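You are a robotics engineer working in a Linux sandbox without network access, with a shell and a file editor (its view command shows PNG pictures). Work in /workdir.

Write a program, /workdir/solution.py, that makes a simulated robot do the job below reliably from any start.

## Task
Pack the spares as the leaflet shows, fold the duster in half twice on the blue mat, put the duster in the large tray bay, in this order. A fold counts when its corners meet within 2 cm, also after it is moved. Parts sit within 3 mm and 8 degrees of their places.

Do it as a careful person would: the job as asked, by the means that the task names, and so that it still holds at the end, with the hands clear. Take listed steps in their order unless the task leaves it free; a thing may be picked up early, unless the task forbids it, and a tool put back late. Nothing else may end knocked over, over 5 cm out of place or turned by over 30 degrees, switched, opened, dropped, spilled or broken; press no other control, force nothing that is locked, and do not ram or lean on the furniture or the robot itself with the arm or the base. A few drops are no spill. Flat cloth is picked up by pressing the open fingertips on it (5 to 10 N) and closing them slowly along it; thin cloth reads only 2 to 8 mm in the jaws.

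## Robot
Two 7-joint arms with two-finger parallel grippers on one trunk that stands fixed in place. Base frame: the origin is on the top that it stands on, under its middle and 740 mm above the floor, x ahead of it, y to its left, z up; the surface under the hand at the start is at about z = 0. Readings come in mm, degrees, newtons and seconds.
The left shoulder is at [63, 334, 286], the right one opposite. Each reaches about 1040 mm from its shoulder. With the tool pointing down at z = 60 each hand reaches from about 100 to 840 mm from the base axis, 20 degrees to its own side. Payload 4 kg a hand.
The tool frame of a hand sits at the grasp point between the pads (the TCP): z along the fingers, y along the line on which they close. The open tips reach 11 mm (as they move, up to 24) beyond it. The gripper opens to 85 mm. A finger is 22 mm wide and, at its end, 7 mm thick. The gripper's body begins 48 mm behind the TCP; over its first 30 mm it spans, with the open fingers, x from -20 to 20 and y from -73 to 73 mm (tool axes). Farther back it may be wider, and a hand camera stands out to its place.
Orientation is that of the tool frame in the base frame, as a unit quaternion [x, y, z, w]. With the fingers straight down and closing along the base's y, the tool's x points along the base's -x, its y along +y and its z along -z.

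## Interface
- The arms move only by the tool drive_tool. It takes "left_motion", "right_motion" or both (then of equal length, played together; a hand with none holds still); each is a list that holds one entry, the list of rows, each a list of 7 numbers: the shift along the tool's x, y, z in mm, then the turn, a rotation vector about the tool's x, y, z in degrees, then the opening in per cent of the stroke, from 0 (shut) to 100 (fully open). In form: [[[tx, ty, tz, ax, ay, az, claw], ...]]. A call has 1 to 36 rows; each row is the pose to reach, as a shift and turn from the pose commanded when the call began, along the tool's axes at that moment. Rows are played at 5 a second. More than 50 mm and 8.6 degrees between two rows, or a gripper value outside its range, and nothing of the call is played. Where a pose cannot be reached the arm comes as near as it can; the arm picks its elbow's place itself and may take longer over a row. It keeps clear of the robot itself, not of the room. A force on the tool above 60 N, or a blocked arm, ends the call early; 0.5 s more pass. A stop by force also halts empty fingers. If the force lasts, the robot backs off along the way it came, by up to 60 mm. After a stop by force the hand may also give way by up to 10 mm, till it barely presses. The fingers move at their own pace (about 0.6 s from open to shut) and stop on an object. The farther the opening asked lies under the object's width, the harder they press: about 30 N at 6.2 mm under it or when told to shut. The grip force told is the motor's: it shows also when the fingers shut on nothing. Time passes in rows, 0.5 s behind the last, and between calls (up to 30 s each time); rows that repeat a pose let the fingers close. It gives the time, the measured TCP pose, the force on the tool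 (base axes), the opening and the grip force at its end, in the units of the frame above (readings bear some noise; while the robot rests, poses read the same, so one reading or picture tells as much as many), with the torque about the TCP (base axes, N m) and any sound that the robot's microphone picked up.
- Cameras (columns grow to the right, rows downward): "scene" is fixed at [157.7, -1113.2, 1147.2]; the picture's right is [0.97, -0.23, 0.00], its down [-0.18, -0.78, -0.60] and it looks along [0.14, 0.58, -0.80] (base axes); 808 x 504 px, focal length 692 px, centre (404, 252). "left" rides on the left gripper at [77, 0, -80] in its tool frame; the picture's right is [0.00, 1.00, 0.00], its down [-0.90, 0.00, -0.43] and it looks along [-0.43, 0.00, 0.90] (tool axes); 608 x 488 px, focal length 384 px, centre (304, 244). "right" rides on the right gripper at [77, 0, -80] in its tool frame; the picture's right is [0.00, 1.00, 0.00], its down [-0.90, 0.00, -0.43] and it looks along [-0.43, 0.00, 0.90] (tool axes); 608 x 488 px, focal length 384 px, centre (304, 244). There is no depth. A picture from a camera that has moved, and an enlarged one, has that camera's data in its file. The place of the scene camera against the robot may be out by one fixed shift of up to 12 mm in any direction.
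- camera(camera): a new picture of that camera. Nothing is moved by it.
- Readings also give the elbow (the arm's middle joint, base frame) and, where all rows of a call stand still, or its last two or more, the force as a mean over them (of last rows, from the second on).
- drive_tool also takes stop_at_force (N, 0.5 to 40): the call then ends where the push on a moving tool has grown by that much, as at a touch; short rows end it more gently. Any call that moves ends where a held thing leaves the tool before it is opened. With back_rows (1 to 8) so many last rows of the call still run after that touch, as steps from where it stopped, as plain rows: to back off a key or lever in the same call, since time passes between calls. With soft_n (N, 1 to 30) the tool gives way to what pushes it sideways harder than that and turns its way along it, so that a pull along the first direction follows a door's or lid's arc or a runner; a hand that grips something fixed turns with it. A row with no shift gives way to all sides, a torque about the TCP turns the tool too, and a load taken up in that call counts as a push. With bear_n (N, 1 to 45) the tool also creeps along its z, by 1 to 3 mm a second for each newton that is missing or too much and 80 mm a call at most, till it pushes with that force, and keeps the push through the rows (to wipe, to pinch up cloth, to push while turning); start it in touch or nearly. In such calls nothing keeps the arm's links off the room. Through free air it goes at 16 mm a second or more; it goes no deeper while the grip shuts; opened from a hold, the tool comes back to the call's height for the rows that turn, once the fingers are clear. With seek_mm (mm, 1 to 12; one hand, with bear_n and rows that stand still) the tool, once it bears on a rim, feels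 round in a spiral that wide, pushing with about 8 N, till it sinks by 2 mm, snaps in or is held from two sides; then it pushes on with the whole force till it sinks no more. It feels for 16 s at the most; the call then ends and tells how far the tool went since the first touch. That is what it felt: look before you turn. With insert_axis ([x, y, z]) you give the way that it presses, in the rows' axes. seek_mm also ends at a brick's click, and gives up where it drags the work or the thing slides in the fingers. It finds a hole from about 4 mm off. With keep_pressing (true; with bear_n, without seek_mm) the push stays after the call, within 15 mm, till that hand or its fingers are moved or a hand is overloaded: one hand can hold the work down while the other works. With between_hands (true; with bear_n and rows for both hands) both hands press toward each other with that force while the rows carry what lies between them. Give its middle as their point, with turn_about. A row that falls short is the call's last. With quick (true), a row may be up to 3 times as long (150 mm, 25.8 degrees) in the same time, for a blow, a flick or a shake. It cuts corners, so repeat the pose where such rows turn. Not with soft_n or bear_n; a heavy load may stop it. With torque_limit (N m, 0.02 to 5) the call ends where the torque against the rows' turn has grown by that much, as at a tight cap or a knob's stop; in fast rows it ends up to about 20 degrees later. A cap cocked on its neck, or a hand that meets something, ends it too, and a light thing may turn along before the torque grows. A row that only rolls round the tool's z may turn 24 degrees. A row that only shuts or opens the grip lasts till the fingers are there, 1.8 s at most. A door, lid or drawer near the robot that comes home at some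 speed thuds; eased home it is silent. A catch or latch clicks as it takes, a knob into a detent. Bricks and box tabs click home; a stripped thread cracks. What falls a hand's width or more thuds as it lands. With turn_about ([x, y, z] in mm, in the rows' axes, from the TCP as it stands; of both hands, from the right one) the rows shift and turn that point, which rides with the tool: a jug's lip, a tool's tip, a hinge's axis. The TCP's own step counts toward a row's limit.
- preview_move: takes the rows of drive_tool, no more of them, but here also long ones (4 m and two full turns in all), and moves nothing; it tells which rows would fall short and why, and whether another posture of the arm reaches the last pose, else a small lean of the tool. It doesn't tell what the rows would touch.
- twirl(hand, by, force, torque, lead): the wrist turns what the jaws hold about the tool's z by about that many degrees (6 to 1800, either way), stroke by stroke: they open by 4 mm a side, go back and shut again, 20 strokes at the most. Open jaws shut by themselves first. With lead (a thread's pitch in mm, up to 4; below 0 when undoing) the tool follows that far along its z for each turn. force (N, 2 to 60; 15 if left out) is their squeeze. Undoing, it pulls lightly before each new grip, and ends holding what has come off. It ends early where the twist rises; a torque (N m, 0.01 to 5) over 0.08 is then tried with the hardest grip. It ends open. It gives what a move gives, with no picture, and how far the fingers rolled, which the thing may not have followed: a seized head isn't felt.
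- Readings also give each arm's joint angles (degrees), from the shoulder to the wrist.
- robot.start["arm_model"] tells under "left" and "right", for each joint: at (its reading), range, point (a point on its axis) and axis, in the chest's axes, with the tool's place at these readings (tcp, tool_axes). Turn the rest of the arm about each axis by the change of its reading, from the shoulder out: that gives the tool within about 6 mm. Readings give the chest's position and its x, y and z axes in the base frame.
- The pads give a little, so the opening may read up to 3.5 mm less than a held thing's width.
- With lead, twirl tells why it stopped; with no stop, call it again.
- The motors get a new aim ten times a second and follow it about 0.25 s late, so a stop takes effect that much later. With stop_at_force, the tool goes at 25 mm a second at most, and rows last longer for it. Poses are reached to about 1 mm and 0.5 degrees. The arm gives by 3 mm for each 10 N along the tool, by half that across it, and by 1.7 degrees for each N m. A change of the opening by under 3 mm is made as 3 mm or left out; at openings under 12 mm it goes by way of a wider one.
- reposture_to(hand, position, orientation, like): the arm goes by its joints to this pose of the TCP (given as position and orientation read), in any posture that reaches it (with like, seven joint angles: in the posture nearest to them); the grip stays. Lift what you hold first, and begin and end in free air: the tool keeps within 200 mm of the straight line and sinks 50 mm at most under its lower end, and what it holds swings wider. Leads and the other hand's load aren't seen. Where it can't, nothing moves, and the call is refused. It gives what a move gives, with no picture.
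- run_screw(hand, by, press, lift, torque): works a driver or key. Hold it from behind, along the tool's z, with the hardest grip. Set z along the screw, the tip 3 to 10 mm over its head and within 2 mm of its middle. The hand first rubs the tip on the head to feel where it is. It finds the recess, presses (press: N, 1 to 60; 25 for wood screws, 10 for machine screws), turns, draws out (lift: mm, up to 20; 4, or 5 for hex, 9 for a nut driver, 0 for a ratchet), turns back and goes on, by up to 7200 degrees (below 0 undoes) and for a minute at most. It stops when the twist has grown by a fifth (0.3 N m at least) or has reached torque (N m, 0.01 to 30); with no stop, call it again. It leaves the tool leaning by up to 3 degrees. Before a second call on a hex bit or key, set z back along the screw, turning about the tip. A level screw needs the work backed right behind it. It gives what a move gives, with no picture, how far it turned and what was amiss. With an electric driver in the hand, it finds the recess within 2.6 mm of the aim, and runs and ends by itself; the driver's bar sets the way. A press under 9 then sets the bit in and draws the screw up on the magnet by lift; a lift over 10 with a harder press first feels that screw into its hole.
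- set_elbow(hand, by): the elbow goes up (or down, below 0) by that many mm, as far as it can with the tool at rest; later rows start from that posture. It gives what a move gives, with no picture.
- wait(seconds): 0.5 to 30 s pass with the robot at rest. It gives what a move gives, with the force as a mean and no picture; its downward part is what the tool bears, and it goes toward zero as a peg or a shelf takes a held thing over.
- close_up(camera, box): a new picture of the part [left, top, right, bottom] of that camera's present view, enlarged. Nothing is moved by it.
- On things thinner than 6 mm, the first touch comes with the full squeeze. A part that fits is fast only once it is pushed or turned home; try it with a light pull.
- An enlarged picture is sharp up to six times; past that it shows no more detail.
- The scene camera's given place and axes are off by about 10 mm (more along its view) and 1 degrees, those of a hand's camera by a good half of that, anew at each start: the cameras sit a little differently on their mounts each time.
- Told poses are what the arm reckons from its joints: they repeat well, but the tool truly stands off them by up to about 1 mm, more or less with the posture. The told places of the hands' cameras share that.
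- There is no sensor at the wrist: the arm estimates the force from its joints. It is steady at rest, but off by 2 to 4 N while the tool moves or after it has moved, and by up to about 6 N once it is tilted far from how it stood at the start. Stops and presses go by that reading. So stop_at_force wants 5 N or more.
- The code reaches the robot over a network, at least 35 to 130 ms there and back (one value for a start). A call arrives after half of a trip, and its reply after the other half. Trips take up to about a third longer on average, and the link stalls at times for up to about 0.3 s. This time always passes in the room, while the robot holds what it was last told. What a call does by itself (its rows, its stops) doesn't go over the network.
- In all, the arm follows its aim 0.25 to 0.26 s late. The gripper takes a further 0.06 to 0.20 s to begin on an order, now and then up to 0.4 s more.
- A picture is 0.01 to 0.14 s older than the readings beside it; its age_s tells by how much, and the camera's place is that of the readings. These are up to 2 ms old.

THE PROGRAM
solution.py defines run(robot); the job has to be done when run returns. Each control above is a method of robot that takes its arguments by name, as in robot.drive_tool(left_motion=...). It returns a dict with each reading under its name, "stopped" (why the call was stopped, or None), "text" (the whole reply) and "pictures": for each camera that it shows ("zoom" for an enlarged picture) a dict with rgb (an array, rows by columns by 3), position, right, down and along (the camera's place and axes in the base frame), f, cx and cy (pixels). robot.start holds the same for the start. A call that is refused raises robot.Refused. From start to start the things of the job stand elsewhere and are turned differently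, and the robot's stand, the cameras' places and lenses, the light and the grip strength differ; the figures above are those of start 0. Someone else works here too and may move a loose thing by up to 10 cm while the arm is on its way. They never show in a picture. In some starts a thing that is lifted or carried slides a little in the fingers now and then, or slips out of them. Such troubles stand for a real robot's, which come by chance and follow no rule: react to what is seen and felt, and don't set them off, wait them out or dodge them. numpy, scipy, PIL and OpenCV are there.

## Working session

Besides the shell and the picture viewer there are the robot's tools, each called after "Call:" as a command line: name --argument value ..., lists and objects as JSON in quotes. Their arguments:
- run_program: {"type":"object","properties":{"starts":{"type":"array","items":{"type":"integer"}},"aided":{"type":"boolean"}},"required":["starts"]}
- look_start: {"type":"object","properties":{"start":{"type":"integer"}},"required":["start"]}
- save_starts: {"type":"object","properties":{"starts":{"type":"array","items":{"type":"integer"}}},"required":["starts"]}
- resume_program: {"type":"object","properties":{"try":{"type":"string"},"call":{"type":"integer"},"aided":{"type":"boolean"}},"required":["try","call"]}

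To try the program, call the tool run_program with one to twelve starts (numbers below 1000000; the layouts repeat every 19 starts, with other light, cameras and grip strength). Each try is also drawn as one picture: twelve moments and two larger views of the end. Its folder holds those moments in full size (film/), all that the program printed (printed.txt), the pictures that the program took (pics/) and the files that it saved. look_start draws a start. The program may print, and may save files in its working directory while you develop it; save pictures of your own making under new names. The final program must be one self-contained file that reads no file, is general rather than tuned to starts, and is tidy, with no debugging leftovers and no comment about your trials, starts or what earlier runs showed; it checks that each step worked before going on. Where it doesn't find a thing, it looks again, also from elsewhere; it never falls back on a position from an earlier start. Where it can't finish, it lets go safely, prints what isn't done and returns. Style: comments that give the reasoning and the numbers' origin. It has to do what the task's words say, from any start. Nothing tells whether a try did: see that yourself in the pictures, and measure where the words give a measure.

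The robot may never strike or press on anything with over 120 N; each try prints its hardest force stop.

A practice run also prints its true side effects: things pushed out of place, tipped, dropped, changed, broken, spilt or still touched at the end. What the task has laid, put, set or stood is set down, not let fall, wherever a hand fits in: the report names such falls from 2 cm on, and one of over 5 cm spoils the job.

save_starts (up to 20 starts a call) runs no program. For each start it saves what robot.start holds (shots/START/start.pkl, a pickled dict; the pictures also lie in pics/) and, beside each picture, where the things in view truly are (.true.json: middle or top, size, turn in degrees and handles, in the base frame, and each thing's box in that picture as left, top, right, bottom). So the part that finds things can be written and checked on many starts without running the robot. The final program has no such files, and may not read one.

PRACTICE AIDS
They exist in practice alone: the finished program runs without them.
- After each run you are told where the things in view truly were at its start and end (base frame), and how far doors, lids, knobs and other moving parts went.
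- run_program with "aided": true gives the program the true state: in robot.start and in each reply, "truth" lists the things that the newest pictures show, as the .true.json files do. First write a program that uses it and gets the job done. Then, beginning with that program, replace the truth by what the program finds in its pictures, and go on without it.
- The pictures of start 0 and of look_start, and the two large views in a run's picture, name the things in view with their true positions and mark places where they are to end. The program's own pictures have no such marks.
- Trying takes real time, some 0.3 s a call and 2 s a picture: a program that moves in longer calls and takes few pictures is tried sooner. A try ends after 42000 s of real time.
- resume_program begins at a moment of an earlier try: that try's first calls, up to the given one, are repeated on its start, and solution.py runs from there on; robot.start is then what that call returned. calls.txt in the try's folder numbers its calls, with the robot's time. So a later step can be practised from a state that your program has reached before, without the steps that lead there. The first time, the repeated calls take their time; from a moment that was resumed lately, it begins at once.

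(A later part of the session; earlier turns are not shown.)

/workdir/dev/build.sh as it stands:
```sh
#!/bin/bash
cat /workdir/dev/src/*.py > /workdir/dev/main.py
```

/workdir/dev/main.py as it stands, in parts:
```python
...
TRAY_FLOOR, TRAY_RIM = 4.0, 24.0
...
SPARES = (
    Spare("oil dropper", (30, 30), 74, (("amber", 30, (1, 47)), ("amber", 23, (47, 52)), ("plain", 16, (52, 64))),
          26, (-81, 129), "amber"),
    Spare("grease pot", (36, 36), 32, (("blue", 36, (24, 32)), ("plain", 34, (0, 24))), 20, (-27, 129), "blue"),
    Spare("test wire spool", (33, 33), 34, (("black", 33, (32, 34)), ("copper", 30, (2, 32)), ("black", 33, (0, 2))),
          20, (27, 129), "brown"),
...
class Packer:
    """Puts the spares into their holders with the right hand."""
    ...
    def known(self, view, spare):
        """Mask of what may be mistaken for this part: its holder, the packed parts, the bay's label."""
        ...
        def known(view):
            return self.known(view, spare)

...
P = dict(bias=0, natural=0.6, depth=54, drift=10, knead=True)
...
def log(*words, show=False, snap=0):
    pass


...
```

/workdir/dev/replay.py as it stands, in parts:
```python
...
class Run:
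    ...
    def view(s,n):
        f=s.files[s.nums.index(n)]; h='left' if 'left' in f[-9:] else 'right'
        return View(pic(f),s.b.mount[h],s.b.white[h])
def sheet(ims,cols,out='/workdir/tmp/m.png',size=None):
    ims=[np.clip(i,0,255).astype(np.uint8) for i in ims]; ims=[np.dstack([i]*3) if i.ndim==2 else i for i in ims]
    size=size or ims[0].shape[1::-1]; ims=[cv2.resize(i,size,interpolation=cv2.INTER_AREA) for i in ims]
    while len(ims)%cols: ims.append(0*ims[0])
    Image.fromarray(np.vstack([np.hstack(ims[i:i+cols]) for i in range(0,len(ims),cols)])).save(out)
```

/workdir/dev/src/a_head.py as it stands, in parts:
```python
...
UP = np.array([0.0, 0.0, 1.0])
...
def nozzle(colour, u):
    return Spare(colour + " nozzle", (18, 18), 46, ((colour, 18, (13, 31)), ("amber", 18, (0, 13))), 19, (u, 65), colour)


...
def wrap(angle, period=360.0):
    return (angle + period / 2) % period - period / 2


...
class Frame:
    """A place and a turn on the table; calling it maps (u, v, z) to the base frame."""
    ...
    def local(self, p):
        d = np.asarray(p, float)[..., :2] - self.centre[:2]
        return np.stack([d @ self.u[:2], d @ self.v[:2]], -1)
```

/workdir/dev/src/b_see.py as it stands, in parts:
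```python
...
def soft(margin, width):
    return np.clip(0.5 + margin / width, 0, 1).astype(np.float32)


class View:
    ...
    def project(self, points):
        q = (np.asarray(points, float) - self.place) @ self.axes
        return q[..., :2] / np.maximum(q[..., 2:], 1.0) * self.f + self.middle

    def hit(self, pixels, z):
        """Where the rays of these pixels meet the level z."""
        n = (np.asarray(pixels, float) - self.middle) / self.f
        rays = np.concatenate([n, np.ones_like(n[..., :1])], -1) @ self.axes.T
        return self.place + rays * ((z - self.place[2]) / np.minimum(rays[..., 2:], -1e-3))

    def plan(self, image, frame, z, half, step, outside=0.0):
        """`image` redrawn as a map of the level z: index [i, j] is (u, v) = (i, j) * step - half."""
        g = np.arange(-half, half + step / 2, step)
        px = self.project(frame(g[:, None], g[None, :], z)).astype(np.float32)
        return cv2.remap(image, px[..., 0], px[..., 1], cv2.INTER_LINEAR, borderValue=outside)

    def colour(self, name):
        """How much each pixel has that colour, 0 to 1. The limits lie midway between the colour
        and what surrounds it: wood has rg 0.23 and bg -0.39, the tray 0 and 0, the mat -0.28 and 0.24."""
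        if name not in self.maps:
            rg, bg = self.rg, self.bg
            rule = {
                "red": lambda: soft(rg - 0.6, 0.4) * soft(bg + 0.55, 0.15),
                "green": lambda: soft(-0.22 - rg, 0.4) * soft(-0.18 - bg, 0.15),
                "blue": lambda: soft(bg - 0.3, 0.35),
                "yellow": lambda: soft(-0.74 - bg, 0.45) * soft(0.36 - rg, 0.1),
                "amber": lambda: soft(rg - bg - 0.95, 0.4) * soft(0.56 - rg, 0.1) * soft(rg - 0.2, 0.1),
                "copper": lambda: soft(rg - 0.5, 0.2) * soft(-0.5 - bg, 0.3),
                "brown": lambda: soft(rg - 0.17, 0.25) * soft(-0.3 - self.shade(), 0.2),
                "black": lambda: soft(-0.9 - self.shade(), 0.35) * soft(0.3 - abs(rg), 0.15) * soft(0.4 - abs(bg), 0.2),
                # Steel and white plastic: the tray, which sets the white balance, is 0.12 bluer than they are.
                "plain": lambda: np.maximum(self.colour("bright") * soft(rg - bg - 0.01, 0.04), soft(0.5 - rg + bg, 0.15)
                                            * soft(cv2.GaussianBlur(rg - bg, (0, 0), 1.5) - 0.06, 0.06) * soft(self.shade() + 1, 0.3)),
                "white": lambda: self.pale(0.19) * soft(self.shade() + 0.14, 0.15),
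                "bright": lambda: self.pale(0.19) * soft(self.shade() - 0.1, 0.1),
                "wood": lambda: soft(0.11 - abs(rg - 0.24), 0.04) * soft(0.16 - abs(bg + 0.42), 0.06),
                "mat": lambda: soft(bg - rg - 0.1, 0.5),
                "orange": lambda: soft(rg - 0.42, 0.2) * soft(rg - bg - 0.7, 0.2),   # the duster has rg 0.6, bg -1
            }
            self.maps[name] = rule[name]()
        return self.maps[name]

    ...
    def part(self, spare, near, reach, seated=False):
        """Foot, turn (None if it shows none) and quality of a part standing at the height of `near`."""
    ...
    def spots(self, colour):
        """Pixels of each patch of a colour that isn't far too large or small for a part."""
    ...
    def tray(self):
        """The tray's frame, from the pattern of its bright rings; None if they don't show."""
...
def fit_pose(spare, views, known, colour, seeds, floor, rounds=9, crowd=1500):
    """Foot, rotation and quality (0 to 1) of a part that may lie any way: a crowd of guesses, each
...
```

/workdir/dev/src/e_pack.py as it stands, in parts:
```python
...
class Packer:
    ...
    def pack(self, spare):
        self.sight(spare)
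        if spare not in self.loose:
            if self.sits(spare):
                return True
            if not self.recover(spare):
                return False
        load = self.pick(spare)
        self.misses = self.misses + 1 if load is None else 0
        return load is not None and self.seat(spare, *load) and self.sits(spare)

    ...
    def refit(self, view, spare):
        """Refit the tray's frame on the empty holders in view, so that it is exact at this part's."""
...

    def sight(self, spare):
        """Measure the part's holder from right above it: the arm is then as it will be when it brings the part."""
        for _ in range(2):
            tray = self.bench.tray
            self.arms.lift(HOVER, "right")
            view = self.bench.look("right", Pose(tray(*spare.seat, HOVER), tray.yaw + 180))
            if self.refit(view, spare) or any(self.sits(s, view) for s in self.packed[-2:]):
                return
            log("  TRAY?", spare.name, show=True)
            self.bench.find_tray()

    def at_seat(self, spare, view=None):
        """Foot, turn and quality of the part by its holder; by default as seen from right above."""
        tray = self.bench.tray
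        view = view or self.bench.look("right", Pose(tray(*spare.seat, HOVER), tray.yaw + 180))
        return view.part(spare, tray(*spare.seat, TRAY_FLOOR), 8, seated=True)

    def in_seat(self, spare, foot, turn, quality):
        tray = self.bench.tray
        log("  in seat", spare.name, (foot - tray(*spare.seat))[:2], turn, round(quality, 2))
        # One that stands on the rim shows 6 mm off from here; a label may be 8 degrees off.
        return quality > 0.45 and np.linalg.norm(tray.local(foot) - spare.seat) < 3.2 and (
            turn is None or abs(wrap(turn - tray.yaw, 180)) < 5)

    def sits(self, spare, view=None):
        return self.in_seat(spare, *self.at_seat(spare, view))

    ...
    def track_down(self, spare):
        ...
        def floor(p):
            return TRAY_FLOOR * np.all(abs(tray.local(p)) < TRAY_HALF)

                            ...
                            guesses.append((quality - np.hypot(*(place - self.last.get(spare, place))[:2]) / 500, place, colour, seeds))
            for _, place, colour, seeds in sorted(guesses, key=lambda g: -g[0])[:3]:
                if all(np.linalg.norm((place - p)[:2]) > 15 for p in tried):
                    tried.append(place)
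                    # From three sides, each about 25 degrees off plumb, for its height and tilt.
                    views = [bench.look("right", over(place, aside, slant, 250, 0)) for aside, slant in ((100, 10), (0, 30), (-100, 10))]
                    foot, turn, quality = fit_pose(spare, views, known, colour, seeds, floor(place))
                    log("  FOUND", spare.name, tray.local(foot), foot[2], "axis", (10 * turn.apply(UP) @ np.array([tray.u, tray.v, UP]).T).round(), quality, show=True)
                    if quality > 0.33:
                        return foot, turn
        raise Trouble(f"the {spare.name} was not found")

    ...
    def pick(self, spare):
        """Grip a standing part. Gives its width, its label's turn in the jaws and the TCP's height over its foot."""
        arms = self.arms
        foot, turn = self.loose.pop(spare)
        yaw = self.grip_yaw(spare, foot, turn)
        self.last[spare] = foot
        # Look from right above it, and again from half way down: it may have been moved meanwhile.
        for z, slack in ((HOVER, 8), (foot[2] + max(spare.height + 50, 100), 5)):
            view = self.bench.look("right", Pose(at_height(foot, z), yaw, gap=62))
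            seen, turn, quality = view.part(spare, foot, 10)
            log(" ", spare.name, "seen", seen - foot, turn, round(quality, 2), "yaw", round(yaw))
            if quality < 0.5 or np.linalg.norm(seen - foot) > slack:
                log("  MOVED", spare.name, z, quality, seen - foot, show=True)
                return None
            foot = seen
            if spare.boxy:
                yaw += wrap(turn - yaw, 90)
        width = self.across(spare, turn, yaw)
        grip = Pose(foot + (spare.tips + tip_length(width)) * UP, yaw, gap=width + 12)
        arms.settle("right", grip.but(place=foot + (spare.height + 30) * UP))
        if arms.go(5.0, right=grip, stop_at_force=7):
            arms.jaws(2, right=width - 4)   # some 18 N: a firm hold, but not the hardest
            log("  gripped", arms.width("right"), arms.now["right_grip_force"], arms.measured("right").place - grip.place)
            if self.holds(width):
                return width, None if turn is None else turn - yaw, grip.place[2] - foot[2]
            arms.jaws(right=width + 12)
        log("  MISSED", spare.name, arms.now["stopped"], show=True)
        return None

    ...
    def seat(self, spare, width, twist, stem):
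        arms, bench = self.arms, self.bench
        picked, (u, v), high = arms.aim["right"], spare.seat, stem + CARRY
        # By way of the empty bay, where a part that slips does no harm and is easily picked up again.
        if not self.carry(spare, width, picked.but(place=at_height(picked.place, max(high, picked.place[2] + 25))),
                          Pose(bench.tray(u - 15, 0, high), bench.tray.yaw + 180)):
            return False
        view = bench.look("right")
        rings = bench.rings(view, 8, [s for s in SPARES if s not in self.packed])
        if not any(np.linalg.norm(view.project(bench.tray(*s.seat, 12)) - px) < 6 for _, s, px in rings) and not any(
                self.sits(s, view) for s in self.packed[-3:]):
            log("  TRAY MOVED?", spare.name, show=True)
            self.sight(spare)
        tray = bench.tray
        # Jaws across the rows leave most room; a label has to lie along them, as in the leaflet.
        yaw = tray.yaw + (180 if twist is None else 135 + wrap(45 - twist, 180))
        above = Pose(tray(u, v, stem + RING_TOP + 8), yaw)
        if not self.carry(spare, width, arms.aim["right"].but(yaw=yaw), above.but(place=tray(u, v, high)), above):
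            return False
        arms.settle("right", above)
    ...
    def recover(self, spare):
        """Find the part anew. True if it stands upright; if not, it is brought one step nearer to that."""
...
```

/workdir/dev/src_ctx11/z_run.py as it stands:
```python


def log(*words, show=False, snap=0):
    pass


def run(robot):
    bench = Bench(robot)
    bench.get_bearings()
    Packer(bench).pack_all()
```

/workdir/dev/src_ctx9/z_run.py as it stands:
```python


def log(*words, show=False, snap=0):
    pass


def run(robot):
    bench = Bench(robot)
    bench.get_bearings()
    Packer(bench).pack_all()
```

```bash
cd /workdir; cat > tmp/y.py <<'E'
import sys; sys.path.insert(0,'/workdir/dev')
from replay import *
r=Run('156_start7'); s=SPARES[6]; ims=[]
c=r.b.tray(3,-118,13)
for n in (268,270,272):
    v=r.view(n); x,y=v.project(c).astype(int); sl=np.s_[max(y-60,0):y+60,x-60:x+60]
    ims+=[v.rgb[sl],255*np.dstack([v.colour('amber'),v.colour('yellow'),0*v.rg])[sl]]
sheet(ims,6,size=(240,240))
v=r.view(270); t=r.b.tray
for vv in range(-140,-90,4):
    x,y=v.project(t(3,vv,18)).round().astype(int); print(vv,round(float(v.rg[y,x]),2),round(float(v.bg[y,x]),2),round(float(v.light[y,x]),2),end=' | ')
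print(t.local([278,-482]))
E
python3 tmp/y.py
```

```text
-140 0.0 0.01 5.14 | -136 0.05 -0.09 5.06 | -132 0.21 -0.81 4.96 | -128 0.21 -0.82 4.95 | -124 0.21 -1.02 5.0 | -120 0.03 -0.87 5.46 | -116 0.04 -0.89 5.46 | -112 0.03 -0.87 5.47 | -108 0.03 -0.89 5.47 | -104 0.03 -0.13 5.12 | -100 -0.0 0.0 5.25 | -96 -0.0 0.0 5.27 | -92 0.0 -0.0 5.25 | [   0.7 -109.3]
```

View /workdir/tmp/m.png

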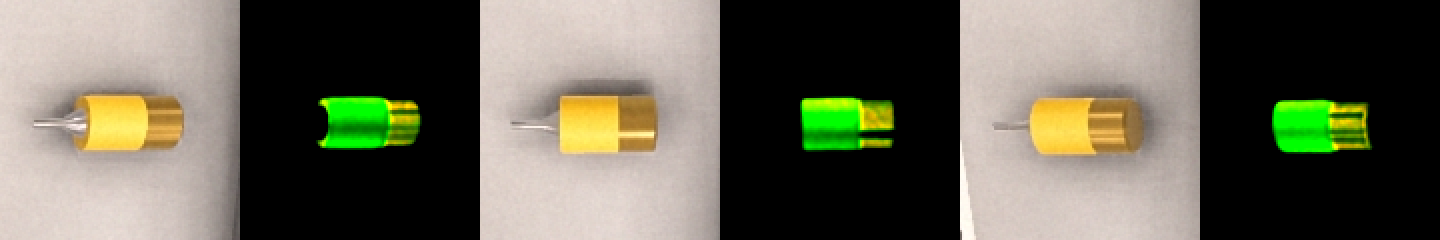

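```bash
cd /workdir; python3 - <<'E'
def rep(a,b,n=1):
    global s
    assert s.count(a)>=1,a
    s=s.replace(a,b,n)
p='dev/src/a_head.py'; s=open(p).read()
rep('("amber", 18, (0, 13))','("brass", 18, (0, 13))'); open(p,'w').write(s)
p='dev/src/b_see.py'; s=open(p).read()
rep('''                "copper":''','''                "brass": lambda: soft(rg - 0.11, 0.08) * soft(0.52 - rg, 0.1) * soft(-0.58 - bg, 0.25),
                "copper":'''); open(p,'w').write(s)
E
bash dev/build.sh; cat > tmp/y.py <<'E'
import sys; sys.path.insert(0,'/workdir/dev')
from replay import *
import re
def test(run,call,s,near,floor,npacked):
    r=Run(run); t=r.b.tray; P=Packer.__new__(Packer); P.bench=r.b; P.packed=list(SPARES[:npacked])
    vs=[r.view(n) for n in (call-4,call-2,call)]; c=t(*near,13)
    px=min(vs[1].spots(s.colour),key=lambda p:np.linalg.norm(p.mean(0)-vs[1].project(c)))
    seeds=np.concatenate([vs[1].hit(px,z) for z in (10,20,30,40)])
    foot,turn,q=fit_pose(s,vs,lambda v:P.known(v,s),s.colour,seeds,floor)
    print(run,call,s.name,t.local(foot),round(foot[2],1),(10*turn.apply(UP)@np.array([t.u,t.v,UP]).T).round(),round(q,2))
for c in (272,296,343,428): test('156_start7',c,SPARES[6],(3,-115),4,6)
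test('156_start7',249,SPARES[6],(160,-200),0,6)
test('156_start4',157,SPARES[5],(145,-150),0,5); test('156_start4',180,SPARES[5],(0,-118),4,5); test('156_start4',203,SPARES[5],(0,-20),4,5)
E
python3 tmp/y.py; for s in 0 1 2 5 9 14; do echo "== $s"; awk '/MISPLACED/{exit} 1' runs/156_start$s/log.txt | grep -E "[A-Z]{3}|seek" | sed -E 's/  */ /g' | cut -c1-95 | head -16; done
```

```text
156_start7 272 yellow nozzle [  -0.3 -135.4] 13.2 [ 2. 10. -0.] 0.59
156_start7 296 yellow nozzle [   1.2 -137.2] 13.6 [ 0. 10.  0.] 0.66
156_start7 343 yellow nozzle [   3.7 -136.2] 13.1 [-0. 10.  0.] 0.66
156_start7 428 yellow nozzle [  10.6 -133.5] 13.2 [-3. 10.  1.] 0.6
156_start7 249 yellow nozzle [ 168.6 -187.3] 9.1 [-5. -8.  0.] 0.66
156_start4 157 green nozzle [ 165.7 -134.8] 9.0 [-7. -7.  0.] 0.86
156_start4 180 green nozzle [   3.7 -136. ] 13.5 [ 1. 10. -0.] 0.82
156_start4 203 green nozzle [  4.2 -19.6] 4.3 [ 0. -0. 10.] 0.72
== 0
[61] LOST grease pot [ 51.1 -24.7]
[74] FOUND grease pot [ 74.7 -29.9] 4.17 axis [ 0. -0. 10.] 0.76
[112] seek 2.1
[126] LOST fuse pack [105.1 -1. ]
[139] FOUND fuse pack [ 97.6 138.5] 36.98 axis [-10. -2. -0.] 0
[145] FOUND fuse pack [ -90.9 -170.5] 61.5 axis [ -0. -0. -10.] 0.35
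[149] LAY fuse pack 3 [ -90.9 -170.6] 38.5 90.82 22.08 36.08
[167] FOUND fuse pack [-77.9 61.3] 36.76 axis [ -0. -0. -10.] 0.24
[175] FOUND fuse pack [104. 210.3] 15 axis [ -2. -10. 0.] 0
[183] FOUND fuse pack [ -92.8 -161.1] 31.95 axis [ 0. 0. -10.] 0.25
[189] FOUND fuse pack [-96.8 152.2] 0.33 axis [ 0. -0. 10.] 0.27
[195] FOUND fuse pack [-25.3 66.5] 36.29 axis [ 0. 0. -10.] 0.28
[203] FOUND fuse pack [177.1 -37.8] 32.73 axis [ -1. -0. -10.] 0.55
[283] MISSED yellow nozzle None
[296] FOUND yellow nozzle [146.9 -80.3] 0.37 axis [-0. 0. 10.] 0.79
== 1
== 2
== 5
[47] seek -2.5
[73] seek 0.2
[98] seek -2.3
[117] TRAY MOVED? fuse pack
== 9
[105] TRAY MOVED? fuse pack
== 14
[44] LOST oil dropper [-80.7 128.7]
[57] FOUND oil dropper [-88.3 91.2] 28.82 axis [ 0. 10. -0.] 0.55
[57] LAY oil dropper 2.73 [-87.9 117.2] 25.5 223.87 30.72 44.72
[62] LOST oil dropper [-54.8 29.8]
[75] FOUND oil dropper [-53. 50.7] 19.66 axis [-1. 10. -0.] 0.88
[75] LAY oil dropper 1.01 [-55. 76.6] 21.5 48.7 30.41 44.41
[80] LOST oil dropper [-40.2 28.8]
[93] FOUND oil dropper [-53.1 51.8] 19.52 axis [-0. 10. -0.] 0.89
[93] LAY oil dropper 0.96 [-53.7 77.8] 21.5 46.01 30.68 44.68
[116] FOUND oil dropper [ -3.4 -143. ] 19.35 axis [ 0. 10. -0.] 0.82
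[116] TIP oil dropper 3 [ -2.6 -117. ] 15.22 222.61 30.16 44.16
[140] FOUND oil dropper [ -2.7 -16.7] 4.22 axis [ 0. -1. 10.] 0.41
[157] seek -3.2
[176] MISSED grease pot None
[189] FOUND grease pot [ 304.6 -129.1] 0.06 axis [-0. 0. 10.] 0.76
```

```bash
cd /workdir; python3 - <<'E'
def rep(a,b,n=1):
    global s
    assert s.count(a)>=1,a
    s=s.replace(a,b,n)
p='dev/src/e_pack.py'; s=open(p).read()
rep('''                    if quality > 0.33:
                        return foot, turn
''','''                    # It has to rest on something, and not be a patch of the leaflet's white paper.
                    body = foot + turn.apply(spare.skin)
                    paper = views[1].plan(views[1].colour("plain"), Frame(body.mean(axis=0), 0), body[:, 2].mean(), 50, 2)
                    paper = paper[np.hypot(*np.mgrid[-25:26, -25:26]) > 17].mean()
                    log("   paper", paper, body[:, 2].min())
                    if quality > 0.33 and body[:, 2].min() < TRAY_RIM + 3 and (floor(place) or paper < 0.2):
                        return foot, turn
''')
rep('''            if self.sits(spare):
                return True
            if not self.recover(spare):
                return False
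''','''            foot, turn, quality = self.at_seat(spare)
            if self.in_seat(spare, foot, turn, quality):
                return True
            if self.in_seat(spare, foot, None, quality):   # only turned: take it out and put it in again
                self.loose[spare] = foot, turn
            elif not self.recover(spare):
                return False
''')
rep('''        # One that stands on the rim shows 6 mm off from here; a label may be 8 degrees off.
''','''        # One that stands on the rim shows 6 mm off from here. A label may be 8 degrees off; the fuse pack
        # shows its turn badly in its white holder, but that leaves it no room to turn as much.
''')
rep("abs(wrap(turn - tray.yaw, 180)) < 5)","abs(wrap(turn - tray.yaw, 180)) < (20 if spare.boxy else 6.5))")
rep('''            seen, turn, quality = view.part(spare, foot, 10)
''','''            seen, turn, quality = view.part(spare, foot, 10, np.linalg.norm(self.bench.tray.local(foot) - spare.seat) < 4)
''')
rep('''            if self.refit(view, spare) or any(self.sits(s, view) for s in self.packed[-2:]):
''','''            if self.refit(view, spare) or self.unmoved(view, spare):
''')
rep('''    def sight(self, spare):''','''    def unmoved(self, view, spare):
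        """Whether one of the packed parts next to this part's holder shows where it should."""
        nearest = sorted(self.packed, key=lambda s: np.hypot(*np.subtract(s.seat, spare.seat)))
        return any(self.sits(s, view) for s in nearest[:3])

    def sight(self, spare):''')
rep(''' and not any(
                self.sits(s, view) for s in self.packed[-3:]):
''',''' and not self.unmoved(view, spare):
''')
open(p,'w').write(s)
E
bash dev/build.sh; cat > tmp/y.py <<'E'
import sys; sys.path.insert(0,'/workdir/dev')
from replay import *
r=Run('156_start0'); t=r.b.tray
for call,p in ((203,(177,-38,16)),(386,(25,248,12)),(475,(18,261,55)),(145,(-91,-170,45)),(296,(147,-80,20))):
    v=r.view(call-2); P=v.plan(v.colour('plain'),Frame(t(*p),0),p[2],50,2); print(call,P[np.hypot(*np.mgrid[-25:26,-25:26])>17].mean())
E
python3 tmp/y.py; awk '/FLAT/{f++} f==1' runs/156_start1/log.txt | head -8 | cut -c1-150; awk '/FLAT/{f++} f==2' runs/156_start14/log.txt | head -6 | cut -c1-150;  grep -E "^(64[5-9]|65[0-3]) " runs/156_start1/joints.txt | cut -d: -f1;  grep -E "^(15[6-9]|16[0-9]) " runs/143_start5/joints.txt | cut -d: -f1
```

```text
203 0.10630538
386 0.51769066
475 0.47956133
145 0.11307281
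296 0.12609985
[367]  FLAT 650 140,-70,4 159,203,9 -104,226,1 -134,-44,5 |384
[375]   pinched ('l', 29, 4.8) ('r', 31, 2.0)
[378]   held 2 2
[383]  truth -81,13,4 -137,86,4 125,164,4 137,129,11 |277 0.51
[383]  measure [282.3 140.6 248.2 151. ] [10.7 14.7  6.9  1.7] 13.99 True 137,129,11 125,164,4 -137,86,4 -81,13,4 |277
[383]  REDO 692
[385]  truth -81,13,4 -137,86,4 125,164,4 137,129,11 |277 0.51
[385]  flat? 0.52 [281.5 139.8 249.2 150.4] [11.2 14.4  8.1  1.7] 11.49 0.88
[882]  FLAT 1788 152,-59,18 147,209,1 -121,212,7 -113,-55,4 |384
[890]   pinched ('l', 28, 3.5) ('r', 30, 1.9)
[893]   held 1.9 1.9
[898]  truth 175,153,4 -92,163,12 -115,141,19 153,158,5 |291 0.52
[898]  measure [288.6 142.3 279.6 133.6] [ 2.5 19.1  0.3  2.8] 12.8 True 175,153,4 153,158,5 -115,141,19 -92,163,12 |291
[898]  REDO 1830
645 305 -189 22 
646 284 -170 28 
647 284 -170 28 
649 149 -32 31 
651 149 -32 31 
652 110 6 90 
156 347 -224 33 
157 347 -225 23 
158 334 -210 29 
159 333 -209 29 
160 326 -203 28 
161 324 -200 28 
162 323 -199 29 
163 306 -182 64 
165 195 -72 37 
167 195 -72 37 
168 157 -33 96 
```

```bash
cd /workdir && ls dev dev/src && wc dev/src/*.py && cat dev/src/z_run.py && cat dev/st.py && cat solution.py
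```

```text
dev:
__pycache__
base.py
build.sh
cl.py
droptest.py
dv.py
ex.py
ex2.py
ex3.py
ex4.py
ex5.py
lays.py
lg.sh
main.py
mc.py
mont.py
ov.py
r.sh
replay.py
shots.py
src
src_ctx11
src_ctx9
st.py
t.sh
tiles.py
v0.py
x2.py

dev/src:
a_head.py
b_see.py
c_move.py
d_bench.py
e_pack.py
f_outline.py
g_fold.py
z_run.py
   118    757   5353 dev/src/a_head.py
   312   2412  18979 dev/src/b_see.py
   178   1044   9132 dev/src/c_move.py
   108    746   6011 dev/src/d_bench.py
   406   3059  24494 dev/src/e_pack.py
   140   1107   8448 dev/src/f_outline.py
   594   4351  33602 dev/src/g_fold.py
    49    212   1859 dev/src/z_run.py
  1905  13688 107878 total


# --------------------------------------------------------------------------- the job

def log(*words, show=False, snap=0):
    pass


def fold_and_stow(bench, packer):
    """Begin again from the open duster until it lies in the bay with its corners together."""
    folder = Folder(bench)
    for limit in LIMITS:
        if folder.fold() < limit:
            if packer and not packer.sits(SPARES[-1]):
                packer.misplaced()   # finds the tray anew
            if folder.stow() and folder.in_bay() and folder.apart("right", bench.tray(*BAY_CENTRE)) < limit + 2:
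                return
        log(" REDO", round(bench.arms.now["time_s"]))
    raise Trouble("the duster does not lie in the bay with its corners together")


def clear_hands(bench):
    """Set down whatever a hand still holds, and take both out of the way."""
    arms = bench.arms
    for hand in HANDS:
        if arms.width(hand) > 1.0 and arms.now[hand + "_grip_force"] > 6:
            arms.touch(hand, max(arms.aim[hand].place[2] - 30, 1), 6)
            arms.jaws(3, **{hand: min(arms.width(hand) + 20, STROKE)})
        arms.lift(HOVER, hand)
    for hand in HANDS:
        bench.park(hand)


def run(robot):
    bench = Bench(robot)
    packer = Packer(bench)
    undone = "the spares are not packed, and the duster is not folded or put away"
    try:
        bench.get_bearings()
        packer.pack_all()
        undone = "the duster is not folded and put away"
        fold_and_stow(bench, packer)
        undone = "the spares are not all in place"
        if wrong := packer.misplaced():
            raise Trouble(f"the {wrong[0].name} has left its holder")
        print("Done: the spares are packed, and the folded duster lies in the bay.")
    except (Trouble, robot.Refused) as trouble:
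        print(f"Not done: {undone} ({trouble}).")
    clear_hands(bench)
"""dev: statistics harness for whole cloth runs (truth at each snap, corners listed top layer first)"""
import sys; sys.path.insert(0,'/workdir/dev')
from ex import *
ORD=[None]; B=[None]
def corners(r=None):
    t=cl.TRUTH[0] if r is None else next((t for t in r.get('truth',[]) if t['name']=='duster'),None)
    return np.array(t['own_corners']) if t and 'own_corners' in t else None
def text(C):
    if C is None: return ''
    b=B[0]; C=C if ORD[0] is None else C[ORD[0]]
    return show(np.c_[b.mat.local(C),C[:,2]])
def snap(name,s):
    b=B[0]
    if isinstance(s,View):
        C=corners(); name=name.strip()
        if C is not None and ORD[0] is not None and name in('tip','corner') and cl.spread_of(C)<60:
            keep(s.plan(s.rgb,Frame(C.mean(0),b.mat.yaw+90),10,64,.4)[40:280,:320],f'{dv.start_no()}:{dv.CALLS[0]} {name} {cl.spread_of(C):.0f}')
        elif name=='raised': keep(s.rgb,f'{dv.start_no()}:{dv.CALLS[0]} {name}')
        return text(C)
    if name.strip() in('measure','APART'): return text(corners())
    return text(corners(b.robot.camera(camera='scene'))) if cl.TRUTH[0] else ''
_fold_once=Folder.fold_once
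def fold_once(s,quad,*a):
    C=corners()
    if C is not None: ORD[0]=[int(np.linalg.norm(C-quad[k],axis=1).argmin()) for k in(3,0,1,2)]
    dv.log(' FLAT',round(s.arms.now['time_s']),text(C)); pickle.dump(ORD[0],open('ord.pkl','wb'))
    return _fold_once(s,quad,*a)
import pickle
Folder.fold_once=fold_once
def attach(b,run=None):
    B[0]=b; dv.SNAP[0]=snap; dv.QUIET=True
    if run: ORD[0]=pickle.load(open(f'/workdir/runs/{run}/ord.pkl','rb')); pickle.dump(ORD[0],open('ord.pkl','wb'))
def probe(F,hand,yaw,spots,floor,deep=-1.5):
    a=F.arms; out=[]
    rows=[F.pressing(hand,s,yaw,0,16,7,deep,deep,floor=floor) for s in spots]
    a.go(**{hand:rows[0][0].shifted(50*UP)}); a.go(**{hand:rows[0][0]})
    last=rows[0][0]
    for r in rows:
        a.play({hand:[last]+r}); last=r[0]
        m=a.measured(hand); out.append((m.place[2]+m.turn.apply(24*UP)[2]-floor,a.force(hand)[2]))
    a.play({hand:[last]}); a.lift(110,hand)
    return np.array(out)
def endscan(F):
    b=F.bench; tray=b.tray
    o=F.view_of('right',tray(*BAY_CENTRE),330)
    if not o.area or tray.local(o.middle)[0]<-100: return
    q=o.quad(tray.yaw); c=q[3]; inward=unit(q[1]-q[3]); C=corners()
    if np.any(abs(tray.local(c)-BAY_CENTRE)>(95,85)): return
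    ds=(-8,70,52,40,30,22,16,10,4)
    z=probe(F,'right',bearing(inward)-90,[c+(d-7)*inward for d in ds],TRAY_FLOOR)
    f=Frame(c,bearing(inward)); C=C[ORD[0]]
    dv.log(' scan',' '.join(f'{x:.0f},{y:.0f},{h:.0f}' for (x,y),h in zip(f.local(C),C[:,2])),f'|{cl.spread_of(C):.0f} z',' '.join(f'{d}:{h-z[0,0]:.1f}' for d,(h,_) in zip(ds,z)))
    F.view_tip(c,'scanned')

def whole(robot,pack=True,**p):
    """the real program, with logging"""
    main.P.update(p); init=main.Bench.__init__
    def hook(s,r): init(s,r); attach(s)
    main.Bench.__init__=hook
    if pack: return main.run(robot)
    b=Bench(robot); b.get_bearings()
    try: main.fold_and_stow(b,None); print('done')
    except Trouble as t: print(t)
import sys; sys.path.insert(0,'/workdir/dev')
from st import whole
def run(robot):
    whole(robot)
```

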